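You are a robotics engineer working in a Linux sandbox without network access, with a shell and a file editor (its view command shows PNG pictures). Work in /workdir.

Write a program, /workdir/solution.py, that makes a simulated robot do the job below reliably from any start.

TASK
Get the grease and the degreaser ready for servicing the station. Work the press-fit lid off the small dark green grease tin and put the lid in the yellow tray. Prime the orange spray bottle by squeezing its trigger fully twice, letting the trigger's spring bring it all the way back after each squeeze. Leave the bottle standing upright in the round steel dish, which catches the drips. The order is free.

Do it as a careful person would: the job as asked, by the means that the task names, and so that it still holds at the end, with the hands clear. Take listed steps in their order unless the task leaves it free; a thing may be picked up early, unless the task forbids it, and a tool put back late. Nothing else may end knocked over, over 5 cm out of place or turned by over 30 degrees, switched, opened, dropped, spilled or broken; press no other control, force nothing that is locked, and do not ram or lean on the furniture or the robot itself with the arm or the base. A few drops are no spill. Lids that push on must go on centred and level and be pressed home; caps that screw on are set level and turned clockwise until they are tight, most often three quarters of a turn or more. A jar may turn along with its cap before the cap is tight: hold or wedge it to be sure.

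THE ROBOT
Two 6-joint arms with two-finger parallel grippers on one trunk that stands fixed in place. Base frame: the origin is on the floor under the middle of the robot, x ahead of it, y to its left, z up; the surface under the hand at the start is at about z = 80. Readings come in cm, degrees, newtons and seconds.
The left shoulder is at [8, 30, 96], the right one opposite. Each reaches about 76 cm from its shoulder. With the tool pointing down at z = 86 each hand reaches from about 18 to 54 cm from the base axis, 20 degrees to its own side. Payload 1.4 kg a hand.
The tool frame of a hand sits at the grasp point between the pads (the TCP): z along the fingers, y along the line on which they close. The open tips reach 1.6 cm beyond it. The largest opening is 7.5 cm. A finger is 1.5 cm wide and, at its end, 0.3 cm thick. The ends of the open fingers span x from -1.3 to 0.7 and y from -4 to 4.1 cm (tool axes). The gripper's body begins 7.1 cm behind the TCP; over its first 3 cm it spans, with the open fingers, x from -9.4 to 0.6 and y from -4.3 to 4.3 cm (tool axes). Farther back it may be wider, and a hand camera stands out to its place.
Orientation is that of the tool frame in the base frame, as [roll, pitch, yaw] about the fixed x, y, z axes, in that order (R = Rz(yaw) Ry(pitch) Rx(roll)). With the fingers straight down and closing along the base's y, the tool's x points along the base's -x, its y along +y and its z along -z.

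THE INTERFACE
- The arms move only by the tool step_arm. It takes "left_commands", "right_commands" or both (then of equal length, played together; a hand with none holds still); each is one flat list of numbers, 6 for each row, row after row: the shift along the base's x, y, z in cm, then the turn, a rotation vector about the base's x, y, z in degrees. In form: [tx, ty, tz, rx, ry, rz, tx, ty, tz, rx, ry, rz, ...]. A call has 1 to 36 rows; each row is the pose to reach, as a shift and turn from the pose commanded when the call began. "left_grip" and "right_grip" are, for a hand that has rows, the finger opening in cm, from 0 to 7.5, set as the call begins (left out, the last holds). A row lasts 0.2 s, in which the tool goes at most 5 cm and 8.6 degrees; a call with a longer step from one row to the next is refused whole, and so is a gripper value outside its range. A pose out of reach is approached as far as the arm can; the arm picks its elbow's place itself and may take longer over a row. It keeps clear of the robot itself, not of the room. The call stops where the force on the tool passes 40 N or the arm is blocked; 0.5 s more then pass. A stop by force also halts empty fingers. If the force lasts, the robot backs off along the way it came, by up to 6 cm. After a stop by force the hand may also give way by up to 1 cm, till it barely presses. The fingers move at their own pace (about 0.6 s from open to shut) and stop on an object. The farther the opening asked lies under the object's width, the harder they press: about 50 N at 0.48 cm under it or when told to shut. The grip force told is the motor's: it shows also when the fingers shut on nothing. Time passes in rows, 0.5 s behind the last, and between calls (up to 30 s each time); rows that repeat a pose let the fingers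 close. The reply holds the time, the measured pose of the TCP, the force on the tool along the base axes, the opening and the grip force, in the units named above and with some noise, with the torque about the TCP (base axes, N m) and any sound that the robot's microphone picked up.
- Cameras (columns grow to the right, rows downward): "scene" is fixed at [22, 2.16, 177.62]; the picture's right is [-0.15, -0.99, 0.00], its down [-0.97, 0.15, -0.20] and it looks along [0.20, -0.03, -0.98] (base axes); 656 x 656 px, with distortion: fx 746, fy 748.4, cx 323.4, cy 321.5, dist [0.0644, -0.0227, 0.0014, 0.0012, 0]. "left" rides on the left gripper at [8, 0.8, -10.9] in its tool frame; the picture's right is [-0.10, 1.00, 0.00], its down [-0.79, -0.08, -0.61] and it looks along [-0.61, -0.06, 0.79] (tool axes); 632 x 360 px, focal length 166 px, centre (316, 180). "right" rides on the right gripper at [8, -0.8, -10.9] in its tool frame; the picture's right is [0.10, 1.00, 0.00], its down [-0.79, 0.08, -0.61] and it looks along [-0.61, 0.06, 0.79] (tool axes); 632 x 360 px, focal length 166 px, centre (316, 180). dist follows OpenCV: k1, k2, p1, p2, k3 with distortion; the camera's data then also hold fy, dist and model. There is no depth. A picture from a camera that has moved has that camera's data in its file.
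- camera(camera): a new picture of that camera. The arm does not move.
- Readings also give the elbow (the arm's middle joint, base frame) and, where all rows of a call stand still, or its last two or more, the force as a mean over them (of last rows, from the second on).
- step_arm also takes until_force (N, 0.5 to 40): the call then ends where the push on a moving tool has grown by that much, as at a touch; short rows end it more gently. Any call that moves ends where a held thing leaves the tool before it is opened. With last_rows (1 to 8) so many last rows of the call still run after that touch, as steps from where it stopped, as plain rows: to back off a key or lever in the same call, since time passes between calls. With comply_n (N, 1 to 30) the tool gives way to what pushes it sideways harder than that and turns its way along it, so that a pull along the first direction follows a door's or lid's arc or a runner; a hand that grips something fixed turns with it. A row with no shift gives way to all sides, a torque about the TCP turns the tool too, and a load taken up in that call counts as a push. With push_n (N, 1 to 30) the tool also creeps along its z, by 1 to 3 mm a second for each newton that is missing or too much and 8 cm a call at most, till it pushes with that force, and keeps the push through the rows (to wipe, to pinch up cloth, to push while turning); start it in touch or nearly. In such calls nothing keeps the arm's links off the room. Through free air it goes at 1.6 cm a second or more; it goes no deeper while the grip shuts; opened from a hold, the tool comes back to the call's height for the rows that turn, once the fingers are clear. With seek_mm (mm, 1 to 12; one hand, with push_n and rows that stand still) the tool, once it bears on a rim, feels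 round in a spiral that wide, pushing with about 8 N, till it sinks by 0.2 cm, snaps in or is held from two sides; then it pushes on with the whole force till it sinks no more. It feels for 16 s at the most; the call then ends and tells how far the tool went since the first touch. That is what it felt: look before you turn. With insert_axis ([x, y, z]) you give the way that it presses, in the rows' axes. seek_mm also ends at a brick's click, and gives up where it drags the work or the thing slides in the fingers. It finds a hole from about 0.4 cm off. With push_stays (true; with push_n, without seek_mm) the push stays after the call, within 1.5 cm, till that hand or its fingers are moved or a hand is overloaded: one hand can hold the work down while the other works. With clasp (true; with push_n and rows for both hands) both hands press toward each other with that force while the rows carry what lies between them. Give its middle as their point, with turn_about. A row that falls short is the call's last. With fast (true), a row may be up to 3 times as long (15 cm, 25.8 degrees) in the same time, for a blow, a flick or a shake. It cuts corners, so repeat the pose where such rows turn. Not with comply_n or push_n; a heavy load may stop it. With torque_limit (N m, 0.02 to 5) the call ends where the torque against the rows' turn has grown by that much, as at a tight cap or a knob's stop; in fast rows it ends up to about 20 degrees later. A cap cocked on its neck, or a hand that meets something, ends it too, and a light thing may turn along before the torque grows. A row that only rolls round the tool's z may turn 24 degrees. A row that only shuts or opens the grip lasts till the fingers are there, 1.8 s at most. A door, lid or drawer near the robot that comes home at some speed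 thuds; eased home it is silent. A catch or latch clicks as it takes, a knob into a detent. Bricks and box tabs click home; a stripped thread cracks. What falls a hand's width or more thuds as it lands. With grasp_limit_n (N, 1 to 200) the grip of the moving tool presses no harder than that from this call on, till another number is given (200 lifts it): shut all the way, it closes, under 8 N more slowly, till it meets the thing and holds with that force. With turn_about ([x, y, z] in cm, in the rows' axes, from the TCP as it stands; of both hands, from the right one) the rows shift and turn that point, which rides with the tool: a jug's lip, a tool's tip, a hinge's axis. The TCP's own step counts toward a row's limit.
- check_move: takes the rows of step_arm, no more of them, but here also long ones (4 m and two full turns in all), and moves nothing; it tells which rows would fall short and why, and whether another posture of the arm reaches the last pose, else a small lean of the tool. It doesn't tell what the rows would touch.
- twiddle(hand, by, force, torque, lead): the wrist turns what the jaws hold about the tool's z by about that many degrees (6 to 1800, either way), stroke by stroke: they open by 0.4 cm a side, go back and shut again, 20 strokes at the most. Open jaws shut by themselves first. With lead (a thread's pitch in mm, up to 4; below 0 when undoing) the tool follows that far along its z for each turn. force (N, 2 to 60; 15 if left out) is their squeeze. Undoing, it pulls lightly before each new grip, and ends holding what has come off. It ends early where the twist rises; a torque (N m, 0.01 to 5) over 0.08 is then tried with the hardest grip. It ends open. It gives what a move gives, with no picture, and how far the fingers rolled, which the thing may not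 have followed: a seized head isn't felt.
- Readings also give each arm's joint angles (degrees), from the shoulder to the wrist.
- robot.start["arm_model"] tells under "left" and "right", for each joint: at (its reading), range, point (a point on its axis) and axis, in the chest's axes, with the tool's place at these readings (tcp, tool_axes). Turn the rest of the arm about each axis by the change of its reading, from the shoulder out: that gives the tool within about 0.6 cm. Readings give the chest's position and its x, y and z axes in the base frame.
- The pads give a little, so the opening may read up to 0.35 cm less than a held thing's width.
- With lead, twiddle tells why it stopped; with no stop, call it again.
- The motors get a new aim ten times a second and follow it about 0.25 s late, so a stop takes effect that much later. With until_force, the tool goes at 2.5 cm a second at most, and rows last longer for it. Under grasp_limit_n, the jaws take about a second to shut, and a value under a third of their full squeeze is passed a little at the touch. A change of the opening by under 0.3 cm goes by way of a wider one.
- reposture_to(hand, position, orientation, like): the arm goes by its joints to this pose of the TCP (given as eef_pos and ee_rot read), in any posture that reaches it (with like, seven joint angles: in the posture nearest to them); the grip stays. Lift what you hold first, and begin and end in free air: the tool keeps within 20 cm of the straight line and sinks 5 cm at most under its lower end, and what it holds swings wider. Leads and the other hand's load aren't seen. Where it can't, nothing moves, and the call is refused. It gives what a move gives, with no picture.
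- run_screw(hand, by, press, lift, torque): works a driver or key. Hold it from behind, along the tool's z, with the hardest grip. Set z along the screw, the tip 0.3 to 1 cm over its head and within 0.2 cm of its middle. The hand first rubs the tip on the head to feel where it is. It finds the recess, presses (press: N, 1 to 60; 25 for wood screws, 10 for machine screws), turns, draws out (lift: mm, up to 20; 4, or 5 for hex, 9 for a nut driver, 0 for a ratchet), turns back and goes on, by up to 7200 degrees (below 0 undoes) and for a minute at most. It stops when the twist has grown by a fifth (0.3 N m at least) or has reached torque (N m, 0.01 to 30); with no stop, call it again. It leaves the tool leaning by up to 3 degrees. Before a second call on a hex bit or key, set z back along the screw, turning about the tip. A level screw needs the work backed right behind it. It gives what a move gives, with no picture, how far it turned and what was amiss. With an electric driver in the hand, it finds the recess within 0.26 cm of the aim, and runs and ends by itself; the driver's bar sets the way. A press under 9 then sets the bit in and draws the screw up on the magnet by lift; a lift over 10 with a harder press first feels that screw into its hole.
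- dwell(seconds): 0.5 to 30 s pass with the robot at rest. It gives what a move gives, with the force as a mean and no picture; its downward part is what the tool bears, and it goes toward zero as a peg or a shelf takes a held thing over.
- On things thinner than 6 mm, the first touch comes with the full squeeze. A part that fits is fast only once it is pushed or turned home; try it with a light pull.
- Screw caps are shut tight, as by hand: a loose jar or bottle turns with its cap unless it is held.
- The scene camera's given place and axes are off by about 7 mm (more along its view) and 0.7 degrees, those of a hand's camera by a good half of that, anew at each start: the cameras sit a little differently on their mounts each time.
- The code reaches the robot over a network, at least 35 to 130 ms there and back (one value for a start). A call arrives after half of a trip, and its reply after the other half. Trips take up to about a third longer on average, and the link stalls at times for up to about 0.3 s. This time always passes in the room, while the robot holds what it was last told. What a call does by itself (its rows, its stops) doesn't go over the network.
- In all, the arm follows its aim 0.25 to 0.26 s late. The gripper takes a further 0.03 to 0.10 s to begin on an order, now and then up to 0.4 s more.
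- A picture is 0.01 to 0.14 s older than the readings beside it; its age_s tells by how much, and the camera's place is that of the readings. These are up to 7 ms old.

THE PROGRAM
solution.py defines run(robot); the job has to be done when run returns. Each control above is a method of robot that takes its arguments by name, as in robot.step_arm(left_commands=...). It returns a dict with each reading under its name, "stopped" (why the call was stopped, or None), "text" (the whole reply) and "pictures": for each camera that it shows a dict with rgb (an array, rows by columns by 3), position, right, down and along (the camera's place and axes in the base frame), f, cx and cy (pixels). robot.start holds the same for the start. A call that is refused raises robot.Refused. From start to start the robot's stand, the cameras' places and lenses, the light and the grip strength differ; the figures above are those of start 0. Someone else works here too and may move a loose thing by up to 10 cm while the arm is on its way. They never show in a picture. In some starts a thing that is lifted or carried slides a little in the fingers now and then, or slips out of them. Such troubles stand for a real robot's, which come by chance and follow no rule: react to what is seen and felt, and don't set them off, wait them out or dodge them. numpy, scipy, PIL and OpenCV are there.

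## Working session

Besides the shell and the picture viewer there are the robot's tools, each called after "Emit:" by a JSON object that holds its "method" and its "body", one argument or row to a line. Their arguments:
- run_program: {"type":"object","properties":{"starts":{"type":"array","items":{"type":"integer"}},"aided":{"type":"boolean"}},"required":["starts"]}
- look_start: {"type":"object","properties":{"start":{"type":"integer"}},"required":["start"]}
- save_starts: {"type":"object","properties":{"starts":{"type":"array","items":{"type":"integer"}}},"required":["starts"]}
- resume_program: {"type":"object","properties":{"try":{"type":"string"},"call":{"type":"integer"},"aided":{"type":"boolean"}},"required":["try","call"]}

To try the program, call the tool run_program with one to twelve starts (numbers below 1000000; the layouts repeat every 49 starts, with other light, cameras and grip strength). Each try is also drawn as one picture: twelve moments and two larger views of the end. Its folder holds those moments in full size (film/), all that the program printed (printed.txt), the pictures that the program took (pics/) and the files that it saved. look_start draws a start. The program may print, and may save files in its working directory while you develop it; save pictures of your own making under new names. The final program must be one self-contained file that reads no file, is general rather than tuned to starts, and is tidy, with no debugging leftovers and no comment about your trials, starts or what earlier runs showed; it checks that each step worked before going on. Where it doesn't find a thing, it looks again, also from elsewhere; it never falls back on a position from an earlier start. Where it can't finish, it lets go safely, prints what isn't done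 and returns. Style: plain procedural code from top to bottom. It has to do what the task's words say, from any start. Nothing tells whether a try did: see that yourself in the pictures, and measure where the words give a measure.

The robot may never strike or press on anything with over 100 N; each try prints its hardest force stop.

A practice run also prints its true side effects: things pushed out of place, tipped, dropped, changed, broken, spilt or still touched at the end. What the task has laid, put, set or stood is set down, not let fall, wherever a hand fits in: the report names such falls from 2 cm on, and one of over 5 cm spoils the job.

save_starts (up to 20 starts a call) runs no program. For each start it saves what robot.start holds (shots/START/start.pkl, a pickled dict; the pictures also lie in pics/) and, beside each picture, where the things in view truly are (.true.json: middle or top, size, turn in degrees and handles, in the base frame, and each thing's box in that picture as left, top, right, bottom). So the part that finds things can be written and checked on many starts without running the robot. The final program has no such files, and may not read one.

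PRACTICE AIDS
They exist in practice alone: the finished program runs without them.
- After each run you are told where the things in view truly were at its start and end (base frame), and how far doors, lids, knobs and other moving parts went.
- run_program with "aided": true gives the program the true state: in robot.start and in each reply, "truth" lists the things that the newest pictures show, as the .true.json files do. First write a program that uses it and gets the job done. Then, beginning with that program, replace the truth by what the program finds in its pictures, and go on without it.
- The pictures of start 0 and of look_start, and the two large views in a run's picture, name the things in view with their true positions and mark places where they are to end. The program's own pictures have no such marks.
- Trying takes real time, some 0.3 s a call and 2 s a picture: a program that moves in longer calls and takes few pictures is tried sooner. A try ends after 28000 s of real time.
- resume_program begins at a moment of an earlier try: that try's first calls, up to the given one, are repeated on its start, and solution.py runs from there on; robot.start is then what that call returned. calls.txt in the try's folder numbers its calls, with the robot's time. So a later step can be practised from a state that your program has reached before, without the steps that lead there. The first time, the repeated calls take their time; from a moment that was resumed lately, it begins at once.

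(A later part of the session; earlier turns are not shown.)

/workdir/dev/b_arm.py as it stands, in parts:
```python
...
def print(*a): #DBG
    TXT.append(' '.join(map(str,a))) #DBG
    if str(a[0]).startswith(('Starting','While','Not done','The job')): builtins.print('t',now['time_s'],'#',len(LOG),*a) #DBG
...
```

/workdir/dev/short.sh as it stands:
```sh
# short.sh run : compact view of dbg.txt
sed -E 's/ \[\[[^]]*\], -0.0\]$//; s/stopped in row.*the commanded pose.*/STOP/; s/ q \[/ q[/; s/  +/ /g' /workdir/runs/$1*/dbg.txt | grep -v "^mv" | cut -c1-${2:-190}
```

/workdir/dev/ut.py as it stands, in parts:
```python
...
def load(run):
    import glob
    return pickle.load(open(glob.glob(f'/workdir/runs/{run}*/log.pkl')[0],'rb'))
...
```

Emit:
{"method": "run_program", "body": {
  "starts": [18,9,11,22,21,23],
  "aided": true
}}

```text
start 18: the program ran to its end; ended at 314 s after 238 calls; force stops 0; side effects: none; picture: runs/037_start18/film.png
truly, at the start (base frame, cm): grease tin middle [48.2, 9.0, 82.5], turned -90.0 degrees; degreaser bottle trigger middle [45.2, -1.1, 98.0], turned to -0.0 degrees (shut 0.0, open 20.0); degreaser bottle middle [45.2, -4.2, 91.2], turned -90.0 degrees; parts dish top [48.0, -21.0, 81.4], turned -90.0 degrees; reject tray middle [46.0, 23.0, 80.6], turned -90.0 degrees; steel parts dish middle [48.0, -21.0, 82.1], turned -90.0 degrees; grease tin lid middle [48.2, 9.0, 84.8], turned -90.0 degrees; spare end cap middle [66.5, 28.7, 80.7], turned -90.0 degrees; wide-bore cylinder body middle [66.6, 35.5, 81.5], turned 82.0 degrees; spare end cap middle [66.5, 23.7, 80.7], turned -90.0 degrees; wide-bore cylinder body middle [66.4, 40.4, 81.5], turned -136.0 degrees; wide-bore cylinder body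 middle [66.5, 45.7, 81.5], turned 46.0 degrees; upper coils middle [71.5, 29.9, 81.7], slid to 0.0 (shut 0.0, open 0.8); upper coils middle [71.5, 27.5, 81.7], slid to 0.0 (shut 0.0, open 0.8); coil spring middle [71.5, 29.9, 80.9], turned 153.0 degrees; coil spring middle [71.5, 27.5, 80.9], turned -12.0 degrees
truly, at the end (base frame, cm): grease tin middle [47.5, 8.0, 82.5], turned -91.0 degrees; degreaser bottle trigger middle [46.6, -16.7, 99.4], turned to -0.0 degrees (shut 0.0, open 20.0); degreaser bottle middle [47.5, -19.7, 92.6], turned -74.0 degrees; parts dish top [48.0, -21.0, 81.4], turned -90.0 degrees; steel parts dish middle [48.0, -21.0, 82.1], turned -90.0 degrees; grease tin lid middle [46.6, 23.0, 80.8], turned -63.0 degrees; reject tray middle [46.0, 23.1, 80.6], turned -90.0 degrees; wide-bore cylinder body middle [66.6, 35.5, 81.5], turned 82.0 degrees; wide-bore cylinder body middle [66.4, 40.4, 81.5], turned -136.0 degrees; spare end cap middle [66.5, 28.7, 80.7], turned -90.0 degrees; spare end cap middle [66.5, 23.7, 80.7], turned -90.0 degrees; wide-bore cylinder body middle [66.5, 45.7, 81.5], turned 46.0 degrees; wide-bore cylinder body middle [66.5, 50.3, 81.5], turned -99.0 degrees; narrow-bore cylinder body middle [71.6, 35.3, 81.5], turned -42.0 degrees; upper coils middle [71.5, 29.9, 81.7], slid to 0.0 (shut 0.0, open 0.8); upper coils middle [71.5, 27.5, 81.7], slid to 0.0 (shut 0.0, open 0.8)
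truly, parts that move: degreaser bottle trigger turns from 0 (shut) to 20 (open) degrees: -0 at the start, -0 to 20 on the way, -0 at the end; upper coils slides from 0 (shut) to 8 (open) mm: 0 at the start, 0 to 0 on the way, 0 at the end; spring feeder slide slides from 0 (shut) to 66 (open) mm: 0 at the start, 0 to 0 on the way, 0 at the end
t 307.1 # 79 The job is done.

start 9: the program ran to its end; ended at 339 s after 259 calls; force stops 0; side effects: none; picture: runs/037_start9/film.png
truly, at the start (base frame, cm): grease tin middle [58.2, 9.0, 82.5], turned -90.0 degrees; degreaser bottle trigger middle [55.2, -1.1, 98.0], turned to -0.0 degrees (shut 0.0, open 20.0); degreaser bottle middle [55.2, -4.2, 91.2], turned -90.0 degrees; parts dish top [58.0, -21.0, 81.4], turned -90.0 degrees; reject tray middle [56.0, 23.0, 80.6], turned -90.0 degrees; steel parts dish middle [58.0, -21.0, 82.1], turned -90.0 degrees; grease tin lid middle [58.2, 9.0, 84.8], turned -90.0 degrees; spare end cap middle [76.5, 28.7, 80.7], turned -90.0 degrees; wide-bore cylinder body middle [76.6, 35.5, 81.5], turned 82.0 degrees; spare end cap middle [76.5, 23.7, 80.7], turned -90.0 degrees; wide-bore cylinder body middle [76.4, 40.4, 81.5], turned -136.0 degrees; wide-bore cylinder body middle [76.5, 45.7, 81.5], turned 46.0 degrees; upper coils middle [81.5, 27.5, 81.7], slid to 0.0 (shut 0.0, open 0.8); coil spring middle [81.5, 27.5, 80.9], turned -12.0 degrees; upper coils middle [81.2, 22.5, 81.7], slid to 0.0 (shut 0.0, open 0.8); wide-bore cylinder body middle [76.5, 50.3, 81.5], turned -99.0 degrees
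truly, at the end (base frame, cm): grease tin middle [60.1, 9.8, 82.5], turned -89.0 degrees; degreaser bottle trigger middle [57.0, -16.9, 99.4], turned to -0.0 degrees (shut 0.0, open 20.0); degreaser bottle middle [57.6, -19.9, 92.6], turned -79.0 degrees; grease tin lid middle [54.2, 22.8, 80.8], turned -60.0 degrees; reject tray middle [54.3, 22.8, 80.6], turned -90.0 degrees; steel parts dish middle [58.0, -21.0, 82.1], turned -90.0 degrees
truly, parts that move: degreaser bottle trigger turns from 0 (shut) to 20 (open) degrees: -0 at the start, -0 to 20 on the way, -0 at the end; upper coils slides from 0 (shut) to 8 (open) mm: 0 at the start, 0 to 0 on the way, 0 at the end; spring feeder slide slides from 0 (shut) to 66 (open) mm: 0 at the start, 0 to 0 on the way, 0 at the end
t 224.3 # 57 Starting a step anew: the left camera did not find the tray where it was expected
t 268.7 # 67 While letting go: stopped in row 5 (right hand): the arm was blocked (hand on something outside); the commanded pose is now the measured one
t 298.7 # 73 While letting go: stopped in row 5 (right hand): the arm was blocked (hand on something outside); the commanded pose is now the measured one
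t 321.1 # 79 While letting go: stopped in row 5 (right hand): the arm was blocked (hand on something outside); the commanded pose is now the measured one
t 333.4 # 89 The job is done.

start 11: the program ran to its end; ended at 299 s after 236 calls; force stops 0; side effects: none; picture: runs/037_start11/film.png
truly, at the start (base frame, cm): grease tin middle [53.2, 9.0, 82.5], turned -90.0 degrees; degreaser bottle trigger middle [50.2, -1.1, 98.0], turned to -0.0 degrees (shut 0.0, open 20.0); degreaser bottle middle [50.2, -4.2, 91.2], turned -90.0 degrees; parts dish top [53.0, -21.0, 81.4], turned -90.0 degrees; reject tray middle [51.0, 23.0, 80.6], turned -90.0 degrees; steel parts dish middle [53.0, -21.0, 82.1], turned -90.0 degrees; grease tin lid middle [53.2, 9.0, 84.8], turned -90.0 degrees; spare end cap middle [71.5, 28.7, 80.7], turned -90.0 degrees; wide-bore cylinder body middle [71.6, 35.5, 81.5], turned 82.0 degrees; spare end cap middle [71.5, 23.7, 80.7], turned -90.0 degrees; wide-bore cylinder body middle [71.4, 40.4, 81.5], turned -136.0 degrees; wide-bore cylinder body middle [71.5, 45.7, 81.5], turned 46.0 degrees; upper coils middle [76.5, 29.9, 81.7], slid to 0.0 (shut 0.0, open 0.8); upper coils middle [76.5, 27.5, 81.7], slid to 0.0 (shut 0.0, open 0.8); coil spring middle [76.5, 29.9, 80.9], turned 153.0 degrees; coil spring middle [76.5, 27.5, 80.9], turned -12.0 degrees
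truly, at the end (base frame, cm): grease tin middle [53.0, 8.5, 82.5], turned -71.0 degrees; degreaser bottle trigger middle [51.5, -16.7, 99.4], turned to -0.0 degrees (shut 0.0, open 20.0); degreaser bottle middle [53.1, -19.4, 92.6], turned -60.0 degrees; reject tray middle [50.5, 23.6, 80.6], turned -89.0 degrees; grease tin lid middle [51.2, 23.5, 80.8], turned -61.0 degrees; steel parts dish middle [53.0, -21.0, 82.1], turned -90.0 degrees; wide-bore cylinder body middle [71.6, 35.5, 81.5], turned 82.0 degrees; wide-bore cylinder body middle [71.4, 40.4, 81.5], turned -136.0 degrees; spare end cap middle [71.5, 28.7, 80.7], turned -90.0 degrees
truly, parts that move: degreaser bottle trigger turns from 0 (shut) to 20 (open) degrees: -0 at the start, -0 to 20 on the way, -0 at the end; upper coils slides from 0 (shut) to 8 (open) mm: 0 at the start, 0 to 0 on the way, 0 at the end; spring feeder slide slides from 0 (shut) to 66 (open) mm: 0 at the start, 0 to 0 on the way, 0 at the end
t 292.6 # 80 The job is done.

start 22: the program ran to its end; ended at 288 s after 230 calls; force stops 0; side effects: none; picture: runs/037_start22/film.png
truly, at the start (base frame, cm): grease tin middle [53.2, 14.0, 82.5], turned -90.0 degrees; degreaser bottle trigger middle [50.2, 3.9, 98.0], turned to -0.0 degrees (shut 0.0, open 20.0); degreaser bottle middle [50.2, 0.8, 91.2], turned -90.0 degrees; parts dish top [53.0, -16.0, 81.4], turned -90.0 degrees; reject tray middle [51.0, 28.0, 80.6], turned -90.0 degrees; steel parts dish middle [53.0, -16.0, 82.1], turned -90.0 degrees; grease tin lid middle [53.2, 14.0, 84.8], turned -90.0 degrees; spare end cap middle [71.5, 28.7, 80.7], turned -90.0 degrees; spare end cap middle [71.5, 33.7, 80.7], turned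 -90.0 degrees; wide-bore cylinder body middle [71.6, 40.5, 81.5], turned 82.0 degrees; wide-bore cylinder body middle [71.4, 45.4, 81.5], turned -136.0 degrees; upper coils middle [76.2, 27.5, 81.7], slid to 0.0 (shut 0.0, open 0.8); coil spring middle [76.2, 27.5, 80.9], turned 76.0 degrees; upper coils middle [76.5, 32.5, 81.7], slid to 0.0 (shut 0.0, open 0.8); upper coils middle [76.7, 30.0, 81.7], slid to 0.0 (shut 0.0, open 0.8); coil spring middle [76.5, 32.5, 80.9], turned -12.0 degrees
truly, at the end (base frame, cm): grease tin middle [53.4, 15.6, 82.5], turned -92.0 degrees; degreaser bottle trigger middle [54.0, -12.3, 99.4], turned to -0.0 degrees (shut 0.0, open 20.0); degreaser bottle middle [53.9, -15.3, 92.6], turned -93.0 degrees; grease tin lid middle [50.5, 28.4, 80.8], turned -59.0 degrees; reject tray middle [50.2, 28.6, 80.6], turned -88.0 degrees; steel parts dish middle [53.0, -16.0, 82.1], turned -90.0 degrees; spare end cap middle [71.5, 33.7, 80.7], turned -90.0 degrees; wide-bore cylinder body middle [71.6, 40.5, 81.5], turned 82.0 degrees
truly, parts that move: degreaser bottle trigger turns from 0 (shut) to 20 (open) degrees: -0 at the start, -0 to 20 on the way, -0 at the end; upper coils slides from 0 (shut) to 8 (open) mm: 0 at the start, 0 to 0 on the way, 0 at the end; spring feeder slide slides from 0 (shut) to 66 (open) mm: 0 at the start, 0 to 0 on the way, 0 at the end
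t 281.1 # 77 The job is done.

start 21: the program ran to its end; ended at 305 s after 244 calls; force stops 0; side effects: none; picture: runs/037_start21/film.png
truly, at the start (base frame, cm): grease tin middle [58.2, 9.0, 82.5], turned -90.0 degrees; degreaser bottle trigger middle [55.2, -1.1, 98.0], turned to -0.0 degrees (shut 0.0, open 20.0); degreaser bottle middle [55.2, -4.2, 91.2], turned -90.0 degrees; parts dish top [58.0, -21.0, 81.4], turned -90.0 degrees; reject tray middle [56.0, 23.0, 80.6], turned -90.0 degrees; steel parts dish middle [58.0, -21.0, 82.1], turned -90.0 degrees; grease tin lid middle [58.2, 9.0, 84.8], turned -90.0 degrees; spare end cap middle [76.5, 28.7, 80.7], turned -90.0 degrees; wide-bore cylinder body middle [76.6, 35.5, 81.5], turned 82.0 degrees; spare end cap middle [76.5, 23.7, 80.7], turned -90.0 degrees; wide-bore cylinder body middle [76.4, 40.4, 81.5], turned -136.0 degrees; wide-bore cylinder body middle [76.5, 45.7, 81.5], turned 46.0 degrees; upper coils middle [81.5, 29.9, 81.7], slid to 0.0 (shut 0.0, open 0.8); upper coils middle [81.5, 27.5, 81.7], slid to 0.0 (shut 0.0, open 0.8); coil spring middle [81.5, 29.9, 80.9], turned 153.0 degrees; coil spring middle [81.5, 27.5, 80.9], turned -12.0 degrees
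truly, at the end (base frame, cm): grease tin middle [59.0, 10.6, 82.5], turned -94.0 degrees; degreaser bottle trigger middle [57.7, -18.7, 99.4], turned to -0.0 degrees (shut 0.0, open 20.0); degreaser bottle middle [58.7, -21.6, 92.6], turned -72.0 degrees; reject tray middle [55.3, 23.7, 80.6], turned -89.0 degrees; grease tin lid middle [55.9, 23.4, 80.8], turned -61.0 degrees; steel parts dish middle [58.0, -21.0, 82.1], turned -90.0 degrees
truly, parts that move: degreaser bottle trigger turns from 0 (shut) to 20 (open) degrees: -0 at the start, -0 to 20 on the way, -0 at the end; upper coils slides from 0 (shut) to 8 (open) mm: 0 at the start, 0 to 0 on the way, 0 at the end; spring feeder slide slides from 0 (shut) to 66 (open) mm: 0 at the start, 0 to 0 on the way, 0 at the end
t 299.6 # 77 The job is done.

start 23: the program ran to its end; ended at 302 s after 168 calls; force stops 0; side effects: cleaner tipped; parts dish was pushed out of place; cleaner was dropped, not set down; degreaser bottle was let fall 9 cm into its place; picture: runs/037_start23/film.png
truly, at the start (base frame, cm): grease tin middle [53.2, 9.0, 82.5], turned -90.0 degrees; degreaser bottle trigger middle [50.2, -1.1, 98.0], turned to -0.0 degrees (shut 0.0, open 20.0); degreaser bottle middle [50.2, -4.2, 91.2], turned -90.0 degrees; parts dish top [53.0, -21.0, 81.4], turned -90.0 degrees; reject tray middle [51.0, 23.0, 80.6], turned -90.0 degrees; steel parts dish middle [53.0, -21.0, 82.1], turned -90.0 degrees; grease tin lid middle [53.2, 9.0, 84.8], turned -90.0 degrees; spare end cap middle [71.5, 28.7, 80.7], turned -90.0 degrees; wide-bore cylinder body middle [71.6, 35.5, 81.5], turned 82.0 degrees; spare end cap middle [71.5, 23.7, 80.7], turned -90.0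 degrees; wide-bore cylinder body middle [71.4, 40.4, 81.5], turned -136.0 degrees; wide-bore cylinder body middle [71.5, 45.7, 81.5], turned 46.0 degrees; upper coils middle [76.5, 29.9, 81.7], slid to 0.0 (shut 0.0, open 0.8); upper coils middle [76.5, 27.5, 81.7], slid to 0.0 (shut 0.0, open 0.8); coil spring middle [76.5, 29.9, 80.9], turned 153.0 degrees; coil spring middle [76.5, 27.5, 80.9], turned -12.0 degrees
truly, at the end (base frame, cm): grease tin middle [53.2, 9.0, 82.5], turned -90.0 degrees; degreaser bottle trigger middle [40.1, -33.8, 82.0], turned to -0.0 degrees (shut 0.0, open 20.0); degreaser bottle middle [45.2, -28.7, 84.0], turned -23.0 degrees; parts dish top [51.5, -21.8, 83.3], turned -84.0 degrees; steel parts dish middle [51.2, -22.0, 83.9], turned -84.0 degrees; reject tray middle [51.0, 23.0, 80.6], turned -90.0 degrees; grease tin lid middle [53.2, 9.0, 84.8], turned -90.0 degrees; wide-bore cylinder body middle [71.6, 35.5, 81.5], turned 82.0 degrees; wide-bore cylinder body middle [71.4, 40.4, 81.5], turned -136.0 degrees; spare end cap middle [71.5, 28.7, 80.7], turned -90.0 degrees
truly, parts that move: degreaser bottle trigger turns from 0 (shut) to 20 (open) degrees: -0 at the start, -0 to -0 on the way, -0 at the end; upper coils slides from 0 (shut) to 8 (open) mm: 0 at the start, 0 to 0 on the way, 0 at the end; spring feeder slide slides from 0 (shut) to 66 (open) mm: 0 at the start, 0 to 0 on the way, 0 at the end
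t 126.9 # 28 Starting a step anew: the bottle was not found
t 150.1 # 34 Starting a step anew: the bottle was not found
t 172.7 # 40 Starting a step anew: the bottle was not found
t 190.4 # 46 Starting a step anew: the bottle was not found
t 211.3 # 52 Starting a step anew: the bottle was not found
t 233.9 # 58 Starting a step anew: the bottle was not found
t 256.1 # 64 Starting a step anew: the bottle was not found
t 278.9 # 70 Starting a step anew: the bottle was not found
t 302.1 # 76 Starting a step anew: the bottle was not found
t 302.1 # 77 Not done: stand the bottle in the dish; squeeze the trigger twice; take the lid off the tin; put the lid in the tray; leave the tin standing in its place
```

```bash
cd /workdir/dev; python t_sum.py 037 2>&1 | cut -c1-250; sed -E 's/ \[\[[^]]*\], -0.0\]$//; s/  +/ /g' ../runs/037_start23/dbg.txt | sed -n '/^grip/,/anew/p' | cut -c1-210 | head -90
```

```text
037_start9 trig [0, 20, 0, 20, 0] 4.89c 4.92c | r3.24 l4.59 r4.39 | pull 4 | gap -0.0..1.9 lean 27..31 lens 0.7 | up | lid  81.6 8 | low 0.45 reach 0
037_start11 trig [0, 20, 0, 20, 0] 5.23c 5.14c | r3.26 l4.59 r4.37 | pull 5 | gap -0.0..2.4 lean 29..35 lens 2.0 | up  83.3 34 | lid  81.5 2 | low 0.64 reach 2
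037_start18 trig [0, 20, 0, 20, 0] 4.99c 5.23c | r3.25 l4.58 r4.35 | pull 4 | gap -0.0..1.0 lean 28..36 lens 2.8 | up  83.3 35 | lid  81.4 2 | low 0.63 reach 3
037_start21 trig [0, 20, 0, 20, 0] 4.75c 4.99c | r3.25 l4.59 r4.48 | pull 3 | gap -0.1..2.2 lean 28..31 lens 0.4 | up  82.7 6 | lid  81.7 3 | low 0.59 reach 0
037_start22 trig [0, 20, 0, 20, 0] 4.68c 4.65c | r3.24 l4.62 r4.34 | pull 4 | gap -0.1..1.8 lean 28..32 lens 1.7 | up  82.7 4 | lid  81.9 4 | low 0.53 reach 0
037_start23 trig [0] | r3.23 | pull 0  lens 6.7 | up | lid | low 0.53 reach 7
grip r t 48.1 p [50.85, -5.0, 94.54] F [0.7, 0.5, 0.7] w 3.23 35.9 q [39, 26, 129, -63, 123, 1] 
see#10 t 48.1 r bottle [50.55 -5.24 79.02] [3.23 0.98] 95 | 0.76 d 0.3 tip [ 0.05 -1.02 15.55] w 3.23 [[50.3, -4.1, 91.3], -88.0, 1]
mv r 51.3 n 2 by [-0.43 0.14 1.35] [ 0.5 -1.5 -3.7] lag [ 0.2 -0. 0.9 -0.1 -1. -0.6] p [50.2 -5. 94.56] q [41.0, 26.4, 129.0, -62.8, 128.1, 1.5] w 3.23
mv r 52.5 n 3 by [0.22 0.14 2.83] [ 0.4 -1.5 -0.7] lag [ 0.5 0.4 3.4 3. -4.5 -0.4] p [50.14 -5.27 94.88] q [41.1, 24.5, 127.9, -57.3, 128.9, 0.5] w 3.23
mv r 54.2 n 5 by [0.28 0.41 6.51] [ 3.1 -3.4 0.1] lag [ 0.6 0.5 5.6 6.2 -7.6 -0.2] p [50.35 -4.97 99.27] q [41.3, 18.2, 124.1, -47.6, 129.3, 0.2] w 3.23
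see#11 t 54.2 r bottle [49.71 -5.95 83.77] [4.44 3.54] 91 | 0.78 d 0.1 tip [ 0.05 -1.03 15.56] w 3.23 [[49.9, -4.3, 95.7], -92.0, 4]
mv r 57.7 n 2 by [0.09 0.1 2.14] [ 3.3 -2.7 0.5] lag [ 0.5 0.4 5.9 6.9 -8.2 0.2] p [ 50.54 -4.76 101.09] q [41.3, 16.9, 123.4, -48.3, 129.1, 1.1] w 3.45
see#12 t 57.7 r bottle [48.09 -7.33 85.12] [10.37 8.69] 98 | 0.61 d 3.3 tip [-0.02 -1.05 16.61] w 3.45 [[49.4, -4.7, 96.7], -85.0, 11]
mv r 61.4 n 3 by [-0.03 0.02 1.14] [ 7.8 -9.2 -6. ] lag [ 0.1 0.4 4.9 6.7 -7.5 0.7] p [ 50.88 -4.79 103.22] q [43.2, 23.0, 123.2, -69.4, 137.3, -2.6] w 3.45
see#13 t 61.4 r bottle [51.4 -5.15 86.87] [-0.23 0.79] 86 | 0.55 d 0.1 tip [ 0.08 -1.12 16.6 ] w 3.45 [[50.6, -4.3, 99.0], -93.0, 3]
mv r 64.7 n 2 by [-0.31 0.02 -0.99] [0.5 2.1 5.5] lag [-0. 0.2 5.3 6.6 -7.5 1.1] p [ 50.69 -4.49 101.82] q [42.0, 21.4, 125.8, -65.6, 131.9, 2.6] w 3.45
see#14 t 64.7 r bottle [50.27 -4.56 85.48] [ 3.53 -0.07] 97 | 0.57 d 0.2 tip [-0.03 -0.99 16.6 ] w 3.45 [[50.0, -3.6, 97.6], -88.0, 0]
watch 0.81 0.81 [ 54. -22. 80.] [[53.0, -21.0, 82.1], -90.0, 0]
mv r 70.8 n 12 by [ 3.8 -17.29 0.39] [-0.6 -1.8 -5.1] lag [-0. 0.1 5.6 3.3 -9.9 0.8] p [ 54.51 -21.74 101.9 ] q [16.0, 12.8, 136.8, -66.0, 111.3, 7.9] w 3.44
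see#16 t 70.8 r bottle [ 54.12 -21.2 85.53] [ 3. -2.39] 91 | 0.54 d 0.1 tip [-0.01 -1.1 16.63] w 3.44 [[53.8, -20.8, 97.8], -93.0, 2]
watch 0.28 0.38 [ 56.25 -25.25 80. ] [[53.0, -21.0, 82.1], -90.0, 0]
note r t 76.3 p [54.35, -21.77, 97.42] F [2.4, 2.2, -6.5] w 3.44 32.9 q [16, 23, 140, -80, 110, 6] ['right hand out of reach, approached as far as the arm can: row 10 (row 10: joint 4 at its end (1 is at the sh
mv r 76.3 n 10 by [ 0.13 -0.32 -11.28] [-6.6 9.1 -0.2] lag [ 0.2 -0.2 -1.2 -1.5 0. -0.1] p [ 54.35 -21.77 97.42] q [15.7, 22.6, 140.0, -79.9, 109.7, 6.1] w 3.44
see#18 t 76.3 r bottle [ 54.14 -21.72 81.07] [ 2.61 -0.62] 93 | 0.57 d 0.0 tip [-0.04 -1.03 16.61] w 3.44 [[53.8, -21.0, 93.4], -92.0, 1]
mv r 80.1 n 1 by [0. 0. 0.] [0 0 0] lag [ 0.2 -0.2 -1.3 -1.7 0.3 -0.3] p [ 54.38 -21.79 97.49] q [15.6, 22.7, 140.0, -80.3, 109.4, 6.2] w 3.79
mv r 81.1 n 1 by [0. 0. 0.] [0 0 0] lag [ 0.2 -0.2 -1.3 -1.9 0.5 -0.6] p [ 54.39 -21.73 97.57] q [15.5, 22.7, 140.0, -80.6, 109.2, 6.4] w 4.32
see#19 t 81.1 r bottle [ 52.32 -23.05 80.86] [9.55 3.13] 101 | 0.54 d 2.3 tip [ 0.12 -0.8 17.33] w 4.32 [[53.1, -21.6, 92.8], -82.0, 6]
mv r 84.5 n 2 by [-0.03 -0.7 -0.11] [0 0 0] lag [ 0.2 -0.5 -1.4 -2.1 0.6 -0.7] p [ 54.4 -22.2 97.49] q [14.6, 22.8, 140.4, -81.0, 108.1, 6.7] w 4.32
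see#20 t 84.5 r bottle [ 52.54 -23.44 80.65] [8.22 2.95] 100 | 0.53 d 0.5 tip [ 0.07 -0.97 17.41] w 4.32 [[53.1, -22.0, 92.8], -82.0, 6]
mv r 88.0 n 2 by [-0.03 -0.7 -0.11] [0 0 0] lag [ 0.1 -0.6 -1.5 -2.5 0.8 -1. ] p [ 54.43 -22.73 97.48] q [13.5, 22.7, 140.7, -81.4, 106.8, 7.2] w 4.32
see#21 t 88.0 r bottle [ 52.57 -23.48 80.78] [9.04 1.32] 101 | 0.55 d 0.1 tip [ 0.11 -0.75 17.26] w 4.32 [[53.2, -22.3, 92.8], -82.0, 5]
mv r 91.5 n 2 by [-0.02 -0.63 -0.11] [0 0 0] lag [ 0.1 -0.8 -1.4 -2.5 0.6 -1.2] p [ 54.44 -23.22 97.33] q [12.6, 22.7, 141.0, -81.4, 105.7, 7.5] w 4.32
see#22 t 91.5 r bottle [ 52.74 -23.51 80.56] [8.09 0.05] 103 | 0.59 d 0.3 tip [-0.01 -0.86 17.27] w 4.32 [[53.4, -22.5, 92.8], -83.0, 4]
mv r 95.1 n 2 by [-0.02 -0.55 -0.09] [0 0 0] lag [ 0. -0.7 -1.4 -2.7 0.5 -1.3] p [ 54.44 -23.78 97.25] q [11.5, 22.7, 141.3, -81.6, 104.5, 7.9] w 4.32
mv r 95.9 n 1 by [-0.59 0.03 -0.08] [0. 0. 0.] lag [ 0.1 -0.7 -1.5 -3. 0.1 -1.6] p [ 53.81 -23.82 97.27] q [11.5, 21.3, 142.9, -81.3, 104.3, 8.3] w 4.32
note r t 96.7 p [53.81, -23.82, 97.27] F [3.0, 2.6, -8.1] w 4.32 0.0 q [12, 21, 143, -81, 104, 8] ['right hand out of reach, approached as far as the arm can: row 1 (row 1: joint 4 at its end (1 is at the shoul
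mv r 96.7 n 1 by [-0.66 0.11 -0.19] [-0.3 -0.4 -0.3] lag [-0.6 -0.6 -1.7 -3.3 -0.2 -1.8] p [ 53.81 -23.82 97.27] q [11.5, 21.3, 142.9, -81.3, 104.3, 8.3] w 4.32
note r t 97.5 p [53.2, -23.73, 97.21] F [2.8, -0.6, -5.1] w 4.32 0.0 q [12, 20, 144, -82, 104, 8] ['right hand out of reach, approached as far as the arm can: row 1 (row 1: joint 4 at its end (1 is at the shoul
mv r 97.5 n 1 by [-1.45 0.15 -0.29] [-0.3 -0.4 -0.3] lag [-1.4 -0.5 -2. -3.5 -1. -2.3] p [ 53.2 -23.73 97.21] q [11.9, 20.4, 144.3, -81.5, 104.5, 8.2] w 4.32
note r t 98.3 p [52.35, -23.84, 97.49] F [3.1, 0.3, -8.0] w 4.33 0.0 q [12, 18, 146, -81, 105, 8] ['right hand out of reach, approached as far as the arm can: row 1 (row 1: joint 4 at its end (1 is at the shoul
mv r 98.3 n 1 by [-1.73 0.11 -0.34] [-0.2 -0.7 -0.5] lag [-2.3 -0.3 -2.6 -3.1 -1.7 -2.2] p [ 52.35 -23.84 97.49] q [12.3, 18.5, 146.1, -81.4, 105.4, 7.5] w 4.33
note r t 99.1 p [52.02, -24.1, 97.66] F [3.7, -0.1, -4.3] w 4.33 0.1 q [12, 18, 147, -82, 106, 7] ['right hand out of reach, approached as far as the arm can: row 1 (row 1: joint 4 at its end (1 is at the shoul
mv r 99.1 n 2 by [-1.87 0.28 -0.75] [ 0.4 -0.8 0.2] lag [-3.8 0.3 -3.5 -2.1 -2.3 -1.3] p [ 52.02 -24.1 97.66] q [12.5, 17.9, 146.9, -81.8, 106.4, 6.8] w 4.33
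note r t 99.9 p [51.07, -24.15, 97.69] F [5.6, 0.1, -9.3] w 4.33 0.0 q [13, 16, 149, -82, 106, 7] ['right hand out of reach, approached as far as the arm can: row 1 (row 1: joint 4 at its end (1 is at the shoul
mv r 99.9 n 4 by [-7.48 0.86 -1.68] [ 1. -0.6 0.9] lag [-10.4 1.2 -5.2 -1.3 -3.2 -0.4] p [ 51.07 -24.15 97.69] q [12.6, 16.0, 149.0, -81.8, 106.4, 7.0] w 4.33
note r t 101.6 p [38.4, -26.04, 102.94] F [2.6, 1.0, -2.5] w 4.32 0.2 q [16, -21, 175, -78, 109, 6] ['right hand out of reach, approached as far as the arm can: row 5 (row 5: joint 3 at its end (1 is at the sho
mv r 101.6 n 6 by [-18.07 -3. 1.31] [0. 0. 0.] lag [-15.8 0.1 -9.2 -3.2 4.4 -0.8] p [ 38.4 -26.04 102.94] q [15.8, -21.3, 175.0, -78.4, 109.2, 6.5] w 4.32
mv r 103.1 n 4 by [-5.4 -7.96 -2.94] [-10.7 24.2 3.6] lag [-15.5 0.1 -9.1 -4.3 4.5 0.4] p [ 32.77 -34.06 99.96] q [-19.7, -59.2, 165.6, -6.2, 71.0, -2.7] w 4.32
find#23 dish 0.56 [ 52.5 -23.5 80. ] 0.0 [[51.2, -22.0, 83.9], -84.0, 31]
find#24 bottle 0.44 [51.02 23.58 80. ] -4 0.52 [ 45.29 -23.66 80. ] 141 [[45.2, -28.7, 84.0], -23.0, 102]
find#25 bottle 0.44 [51.02 23.58 80. ] -4 0.52 [ 45.29 -23.67 80. ] 141 [[45.2, -28.7, 84.0], -23.0, 102]
mv l 114.6 n 6 by [ -1.08 -20.1 5.05] [ 1.7 15.1 -15. ] lag [ 0.1 -0.1 0.1 -0. -0.1 0.1] p [ 29.79 13.95 103.94] q [32.9, 5.2, 84.6, 80.8, 92.7, 17.5] w 7.52
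find#26 bottle 0.12 [ 45.32 -16.6 80. ] 265 [[45.2, -28.7, 84.0], -23.0, 102]
mv l 118.5 n 6 by [ 1.21 20.05 -4.94] [ -1.7 -15.2 15.1] lag [ 0.1 -0.1 0. -0.4 -0.5 -0.4] p [31.07 34.02 99.09] q [-10.0, -17.1, 117.3, 55.4, 86.4, -8.8] w 7.52
mv r 121.3 n 11 by [-5.81 16.07 5.92] [-6.3 70.3 9.5] lag [-15.6 0.3 -9.3 -1.9 4.8 3.8] p [ 27.03 -18.21 106.07] q [28.4, -3.9, 88.7, 85.2, 93.3, 17.7] w 4.32
find#27 bottle 0.37 [ 39.84 -25.85 80. ] 345 [[45.2, -28.7, 84.0], -23.0, 102]
mv r 124.0 n 1 by [ 0. -3. 0.] [0. 0. 0.] lag [-15.9 0.1 -9.4 -2. 4.9 4. ] p [ 27.33 -20.93 106.19] q [22.4, -6.0, 90.4, 85.2, 92.3, 12.1] w 4.32
mv r 126.9 n 11 by [ 5.67 -13.07 -6.19] [ 6.1 -69.2 -8.8] lag [-15.7 0.1 -9.5 -3.7 4.8 0.3] p [ 32.84 -34.05 100.11] q [-19.5, -58.5, 164.4, -4.8, 70.8, -4.1] w 4.32
Starting a step anew: the bottle was not found
```

View /workdir/runs/037_start23/film.png

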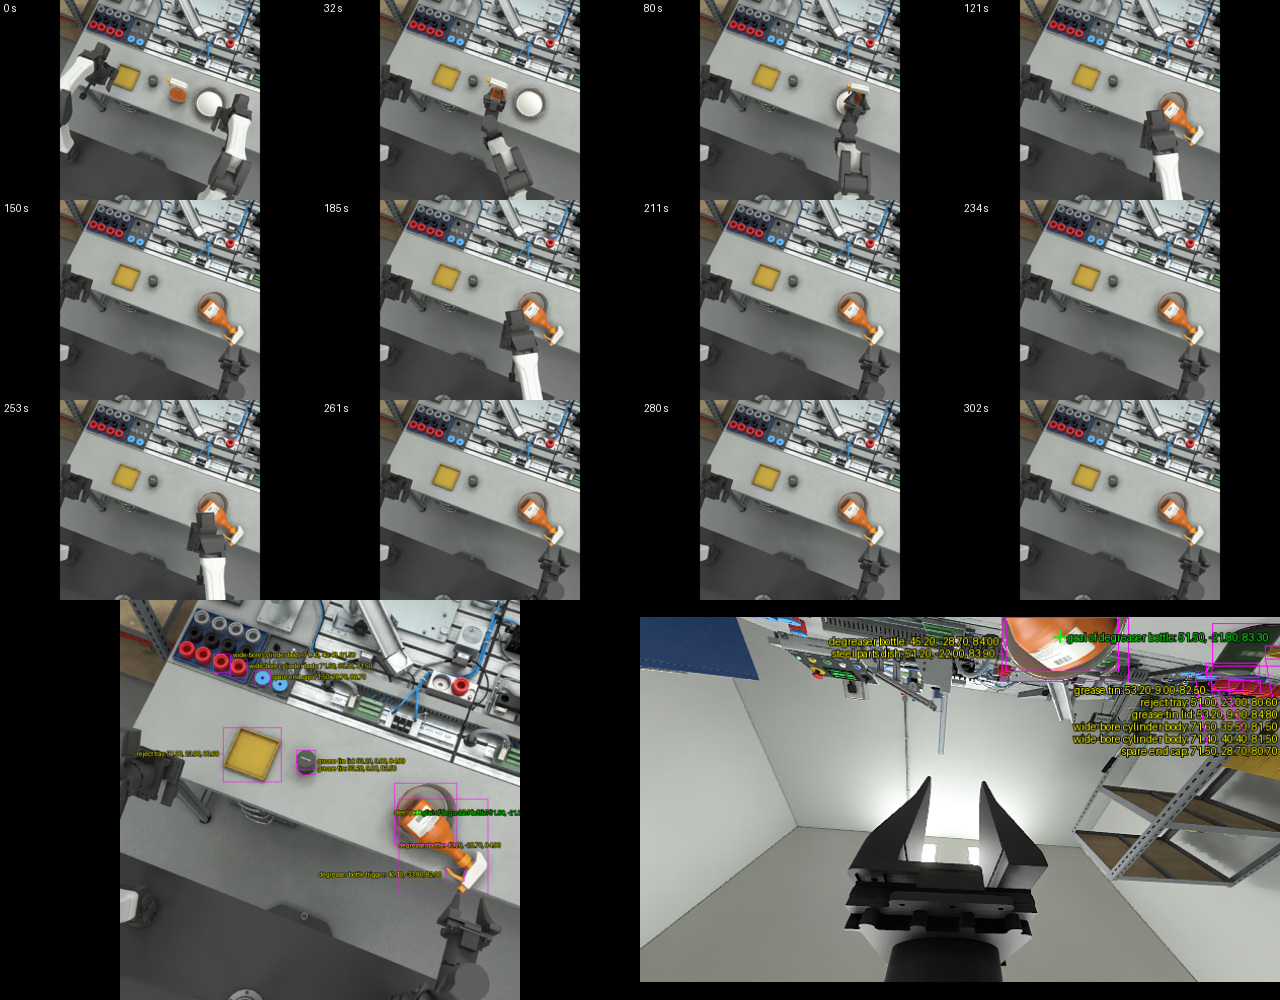

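```bash
cd /workdir/dev; f(){ sed -E 's/ \[\[[^]]*\], -0.0\]$//; s/stopped in row.*the commanded pose.*/STOP/; s/  +/ /g' ../runs/$1/dbg.txt; }; f 037_start9 | sed -n '/^popped/,/While/p' | grep -v "^mv l" | cut -c1-200 | head -60; echo; f 037_start11 | sed -n '/^on rim/,/^upright/p' | cut -c1-200
```

```text
popped r t 221.0 p [52.79, 13.02, 83.53] F [-0.6, -0.7, 0.9] w 4.31 51.7 q [38, 55, 74, -4, 74, -1] 
[[54.1, 13.8, 85.2], -84.0, 29]
mv r 222.3 n 3 by [-1.2 -2.15 1.51] [ 1. -1. -0.] lag [ 0.5 0.2 1.6 1.8 -1.9 0.3] p [51.02 10.78 82.86] q [37.7, 50.5, 83.9, -8.9, 73.2, -1.6] w 4.31
see#56 t 224.3 l tray [60.35 22.74 81.01] [2.64 0.88] -0 | 0.45 d 4.7 tip [-4.39 0.75 5.08] w 4.58 [[56.0, 23.0, 80.6], -90.0, 0]
Starting a step anew: the left camera did not find the tray where it was expected
 l t 224.3 p [55.41, 23.7, 87.66] F [-0.6, 0.0, -1.8] w 4.58 52.4 q [7, 35, 84, 30, 89, -1] 
 r t 224.3 p [51.02, 10.77, 82.85] F [4.6, 3.9, -3.6] w 4.31 52.0 q [38, 50, 84, -9, 73, -2] 
('degreaser bottle', [[57.6, -19.9, 92.6], -79.0, 0]) ('grease tin', [[52.1, 11.8, 84.4], -84.0, 30]) ('grease tin lid', [[55.6, 23.5, 88.3], -61.0, 5])
see#58 t 229.1 l tray [56.29 23.19 78.18] [6.95 0.44] -1 | 0.73 d 1.9 tip [-0.52 0.07 9.28] w 4.58 [[56.0, 23.0, 80.6], -90.0, 0]
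 settle left [ 0.61 -0.09 0.75] [ 0.11 1.52 -0.05]
lid down l t 239.1 p [56.08, 23.2, 80.75] F [-3.3, 1.6, 9.2] w 4.58 52.3 q [8, 41, 92, 14, 90, 0] 
[[56.4, 22.9, 81.6], -61.0, 8]
see#60 t 242.6 r open tin [51.47 11.27 82.59] [23.23 18.62] -38 | 0.79 d 1.3 tip [-0. 0.8 -0.21] w 4.31 [[52.1, 11.8, 84.5], -84.0, 30]
mv r 245.8 n 8 by [ 7.56 -0.69 -0.67] [-0.4 -2.8 -0.7] lag [ 0.3 0.1 0.2 0.6 -0.9 0.5] p [58.78 10.18 83.59] q [32.9, 61.9, 61.5, -0.4, 70.7, -5.4] w 4.31
mv r 246.8 n 2 by [-0.16 -0.21 -1.36] [-1.1 1. 0. ] lag [ 0.3 0. 0.1 0.4 -0.6 0.1] p [58.62 10.01 82.38] q [32.9, 63.1, 61.1, 0.0, 70.6, -5.9] w 4.31
see#61 t 246.8 r open tin [59.02 10.57 82.08] [20.45 18.7 ] -38 | 0.77 d 0.1 tip [-0.01 0.85 -0.17] w 4.31 [[59.7, 11.0, 84.1], -85.0, 28]
mv r 249.4 n 3 by [ 0.03 0.01 -1.34] [-0.1 0.5 -0.3] lag [ 0.3 0.1 -1.2 0.2 -0.4 -0. ] p [58.72 9.96 82.26] q [32.7, 63.5, 60.6, 0.4, 70.6, -5.7] w 4.31
mv r 250.7 n 3 by [-0.07 0.06 -1.22] [-0.1 0.2 -0.1] lag [ 0. 0.2 -2.2 0.5 -0.4 0.6] p [58.9 9.92 82.09] q [32.8, 64.1, 59.5, 1.2, 71.3, -5.5] w 4.31
mv r 251.8 n 3 by [-0.25 0.1 -1.05] [ 0.3 -0.1 0.6] lag [-0.2 0.1 -3.2 0.8 -0.5 1. ] p [58.84 10.08 82.05] q [32.9, 64.1, 59.5, 1.1, 71.3, -5.4] w 4.31
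mv r 253.1 n 3 by [-0.19 -0.06 -1.01] [ 0.3 -0.1 0.5] lag [-0.4 0.1 -4.3 0.6 -0.5 1.8] p [58.9 10.03 82.1 ] q [32.8, 64.0, 59.9, 0.4, 71.3, -5.0] w 4.31
 settle right [0.25 0.01 1.06] [-0.23 0. 0.78]
on rim r t 253.1 p [58.9, 10.03, 82.1] F [0.1, -0.7, 16.4] w 4.31 52.7 q [33, 64, 60, 0, 71, -5] 
[[60.1, 10.8, 84.1], -86.0, 28]
mv r 254.5 n 1 by [0. 0. 0.] [0 0 0] lag [-0.4 0.1 -4.3 0.6 -0.6 1.8] p [58.89 10.04 82.1 ] q [32.8, 64.0, 59.9, 0.4, 71.3, -5.0] w 4.4
mv r 256.3 n 6 by [-0.28 0.03 -1.93] [-5.4 3.6 1.3] lag [-1.3 -0.3 -5.5 -2.3 2.1 2.1] p [59.48 10.46 81.39] q [33.0, 68.7, 50.1, 8.3, 71.5, -6.7] w 4.4
see#63 t 256.3 r open tin [59.91 11.07 81.08] [21.6 21.12] -35 | 0.80 d 0.3 tip [ 0.04 0.8 -0.22] w 4.4 [[60.9, 11.3, 83.3], -85.0, 31]
 lean [-32.68 -0.09 3. ] [-1.28 -0.26 -5.49 -2.26 2.08 2.09] 6.8
mv r 259.1 n 4 by [-0.87 -0.39 -1.22] [-3. 2.5 0.3] lag [-2.4 -0.9 -6.7 -4.8 4.9 1.5] p [59.72 10.76 81.34] q [33.1, 70.4, 46.9, 10.2, 71.2, -7.6] w 4.4
see#64 t 259.1 r open tin [60.11 11.34 81.02] [21.17 21.57] -41 | 0.78 d 0.3 tip [-0.07 0.83 -0.19] w 4.4 [[61.1, 11.6, 83.3], -84.0, 30]
 lean [-32.7 -2.84 -4.12] [-2.39 -0.94 -6.67 -4.82 4.89 1.47] 5.9
mv r 262.0 n 5 by [-1.11 -0.69 -1.17] [-2.6 2.8 -0.6] lag [-3.5 -1.6 -7.8 -7.2 7.9 0.7] p [59.72 10.78 81.33] q [33.1, 70.4, 46.8, 10.3, 71.2, -7.9] w 4.4
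see#65 t 262.0 r open tin [58.99 10.53 79.86] [8.37 5.02] -39 | 0.59 d 1.5 tip [0.26 1.84 0.87] w 4.4 [[61.1, 11.6, 83.3], -84.0, 30]
 lean [-14. -0. -0.] [-3.5 -1.65 -7.83 -7.19 7.88 0.68] 6.0
mv r 265.1 n 5 by [-1.11 -0.71 -1.16] [-2.4 2.9 -0.8] lag [-4.6 -2.4 -8.9 -9.1 10.7 0. ] p [59.67 10.79 81.27] q [33.2, 70.6, 46.3, 10.9, 71.5, -8.0] w 4.41
see#66 t 265.1 r open tin [60.43 12.13 79.15] [10.67 7.39] -40 | 0.57 d 1.9 tip [ 0.06 -0.48 1.11] w 4.41 [[61.2, 11.7, 83.3], -84.0, 31]
 lean [-14. -0. -0.] [-4.56 -2.37 -8.94 -9.12 10.74 0.03] 6.4
note r t 268.7 p [59.85, 10.88, 81.73] F [-0.9, -0.5, 0.7] w 4.4 6.3 q [33, 70, 46, 10, 71, -7] STOP
mv r 268.7 n 5 by [-1.06 -0.72 -1.1 ] [-2. 2.8 -0.7] lag [0. 0. 0. 0. 0. 0.] p [59.85 10.88 81.73] q [33.1, 70.4, 46.3, 10.4, 71.1, -7.3] w 4.4
While letting go: STOP

on rim r t 263.8 p [53.75, 11.33, 84.04] F [-6.7, -4.7, 2.9] w 4.32 53.6 q [38, 52, 83, -16, 76, -8] ['stops so far: 1']
[[54.6, 11.4, 83.3], -89.0, 29]
mv r 265.1 n 1 by [0. 0. 0.] [0 0 0] lag [-6.7 -1.6 0.9 1.3 -0.8 0.3] p [53.75 11.32 84.06] q [37.8, 51.9, 82.7, -15.7, 76.3, -8.2] w 4.39
mv r 267.1 n 7 by [-0.45 -0.56 -0.65] [-5.6 4.9 -0.6] lag [-7. -1.9 0.2 0.2 -0.2 -0.2] p [53.52 11.03 84.06] q [38.0, 52.6, 76.4, -3.8, 77.1, -8.8] w 4.39
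see#63 t 267.1 r open tin [53.45 11.02 82.41] [19.43 24.19] -38 | 0.75 d 0.6 tip [0.01 0.74 1.38] w 4.39 [[54.5, 11.0, 83.3], -87.0, 35]
 lean [-37.52 0.95 -0.62] [-6.96 -1.89 0.2 0.21 -0.24 -0.22] 5.9
mv r 269.4 n 2 by [-0.22 -0.27 -0.65] [-1.1 0.6 -0.5] lag [-7.2 -2.2 -0.4 -0.7 0.5 -0.5] p [53.54 11.03 84.04] q [38.2, 52.6, 76.3, -3.7, 77.6, -8.8] w 4.39
see#64 t 269.4 r open tin [53.5 11.03 82.37] [19.02 24.05] -38 | 0.76 d 0.6 tip [0. 0.73 1.37] w 4.39 [[54.5, 11.0, 83.3], -87.0, 35]
 lean [-37.09 0.6 -0.88] [-7.21 -2.16 -0.43 -0.7 0.47 -0.48] 5.7
mv r 271.7 n 2 by [-0.24 -0.27 -0.63] [-0.9 0.7 -0.3] lag [-7.5 -2.4 -1. -1.3 1.4 -0.3] p [53.58 10.99 83.98] q [38.3, 52.7, 76.3, -3.7, 78.2, -8.8] w 4.39
see#65 t 271.7 r open tin [53.55 10.96 82.33] [18.85 24.5 ] -38 | 0.77 d 0.6 tip [0. 0.74 1.37] w 4.39 [[54.5, 11.1, 83.3], -88.0, 35]
 lean [-37.4 0.22 -0.72] [-7.49 -2.39 -1.01 -1.28 1.43 -0.26] 5.5
mv r 273.8 n 2 by [-0.28 -0.23 -0.57] [-0.6 1. 0.2] lag [-7.9 -2.5 -1.6 -1.9 2.3 -0.1] p [53.66 10.91 84.01] q [38.1, 52.6, 76.3, -3.7, 78.1, -8.8] w 4.39
see#66 t 273.8 r open tin [53.62 10.88 82.35] [18.86 24.32] -37 | 0.77 d 0.6 tip [0.01 0.74 1.37] w 4.39 [[54.5, 11.1, 83.3], -88.0, 35]
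 lean [-37.23 0.54 -0.15] [-7.85 -2.55 -1.61 -1.94 2.31 -0.1 ] 6.2
mv r 276.2 n 2 by [-0.36 -0.15 -0.6 ] [-0.7 0.9 0.2] lag [-8.1 -2.8 -2.1 -2.5 3.2 -0.1] p [53.58 11. 83.94] q [38.2, 52.7, 76.3, -3.6, 78.1, -8.9] w 4.39
see#67 t 276.2 r open tin [53.56 10.99 82.28] [18.68 24.39] -38 | 0.77 d 0.6 tip [-0. 0.73 1.36] w 4.39 [[54.5, 11.1, 83.3], -88.0, 35]
 lean [-37.17 0.06 -0.98] [-8.14 -2.79 -2.15 -2.48 3.16 -0.06] 5.7
mv r 278.4 n 2 by [-0.28 -0.24 -0.53] [-0.5 0.9 0. ] lag [-8.4 -3.1 -2.6 -3.1 4.1 -0.1] p [53.52 11.06 83.88] q [38.3, 52.7, 76.4, -3.8, 78.1, -8.9] w 4.39
see#68 t 278.4 r open tin [53.51 11.05 82.24] [18.4 24.46] -39 | 0.80 d 0.6 tip [-0.02 0.73 1.34] w 4.39 [[54.5, 11.1, 83.3], -88.0, 35]
 lean [-37.03 -0.56 -1.95] [-8.36 -3.09 -2.62 -3.11 4.08 -0.12] 5.6
mv r 280.9 n 3 by [1.14 1.02 2.45] [ 3.2 -3.4 0.3] lag [-7.3 -2. -0.3 -0.2 1. 0.2] p [53.6 11.04 83.99] q [38.2, 52.6, 76.6, -4.3, 78.0, -8.8] w 4.38
upright r t 280.9 p [53.6, 11.04, 83.99] F [-3.1, -2.5, 1.8] w 4.38 5.7 q [38, 53, 77, -4, 78, -9] ['stops so far: 1']
```

```bash
cd /workdir/dev; sed -n '/^def put_tin_back/,/^def put_lid_in_tray/p' c_main_020.py; grep -h "^watch" ../runs/02[04]*/dbg.txt ../runs/037*/dbg.txt | awk '{printf "%s/%s ",$2,$3}'; python - <<'E'
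import pickle
s=pickle.load(open('/workdir/shots/0/start.pkl','rb'))
for j in s['arm_model']['right']['joints'] if 'joints' in s['arm_model']['right'] else [s['arm_model']['right']]: print(j)
E
```

```text
def put_tin_back(robot):
    """Pass the tin to the left hand, which alone can get down to the bench with it, and stand it where it was."""
    if "left" not in cargo:
        check_hold(robot, "right")
        take_can(robot, "left", cargo["right"], *tin_for_left(), by_the_top(), 6.5, needed=False)
    if "right" in cargo:
        release(robot, "right", 5.2, 7.5)
        withdraw(robot, "right", 9)
        park(robot, "right")
    home, rot = known["tin"]
    carry(robot, "left", home + 2.5 * UP, rot)
    settle(robot, "left", *pose_for("left", home - 0.1 * UP, rot), within=0.3, pace=0.5)
    show('left','tin down'); look(robot,'left'); print(truth('grease tin')) #DBG
    release(robot, "left", 5.4, 7)
    withdraw(robot, "left", 8)
    park(robot, "left")


def open_tin(robot):
    if known["opened"] or find(look(robot, "scene"), "open tin"):
        return True
    known["tray"] = survey(robot, "tray")
    dish, _ = survey(robot, "dish")
    home = pick_up(robot, "tin", survey(robot, "tin")[0], TOP_GRIP)
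    carry(robot, "left", *meeting_pose(home[0], dish))
    move(robot, "right", [30, -14, 98], facing(45, 70))
    take_can(robot, "right", "tin", *carried("left"), BY_THE_BODY, 7.5)
    place, rot = pose("right")
    pull_lid_off(robot)
    move(robot, "right", place - 7 * rot[:, 2], rot, pace=1.5)
    lay_lid_down(robot)
    move(robot, "right", place, rot, pace=1.5)
    put_tin_back(robot)
    return False


def put_lid_in_tray(robot):
0.77/0.77 0.37/0.40 0.60/0.60 0.48/0.48 0.30/0.30 0.56/0.56 0.23/0.27 0.58/0.58 0.52/0.52 0.63/0.63 0.80/0.80 0.33/0.34 0.83/0.83 0.43/0.43 0.42/0.42 0.61/0.61 0.60/0.60 0.82/0.82 0.43/0.43 0.81/0.81 0.33/0.33 0.83/0.83 0.45/0.45 0.38/0.38 0.60/0.60 0.55/0.55 0.64/0.64 0.71/0.71 0.48/0.48 0.42/0.42 0.60/0.60 0.77/0.77 0.32/0.32 0.82/0.82 0.31/0.37 0.78/0.78 0.38/0.38 0.56/0.56 0.61/0.61 0.81/0.81 0.28/0.38 0.44/0.44 0.61/0.61 {'at': [-0.26, 26.76, 0.0, 93.35, 59.96, 90.36, -0.28], 'range': [[-148.0, 173.0], [-88.0, 118.0], [0.0, 0.0], [2.0, 175.0], [-88.0, 88.0], [2.0, 178.0], [-118.0, 118.0]], 'point': [[6.0, -30.0, -4.09], [8.0, -30.01, 0.0], [8.0, -30.01, 0.0], [19.89, -30.06, 23.57], [44.09, -30.17, 16.47], [48.03, -30.19, 9.07], [44.08, -30.19, 5.54]], 'axis': [[0.0, 0.0, 1.0], [0.0045, 1.0, 0.0], [0.0, 0.0, 0.0], [0.0045, 1.0, 0.0], [0.0045, 1.0, 0.0], [-1.0, 0.0045, 0.0013], [-0.0013, -0.0063, -1.0]], 'slides': [False, False, False, False, False, False, False], 'tcp': [39.66, -30.28, -7.55], 'tool_axes': [[-1.0, -0.0004, 0.0013], [-0.0004, 1.0, -0.0063], [-0.0013, -0.0063, -1.0]]}
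```

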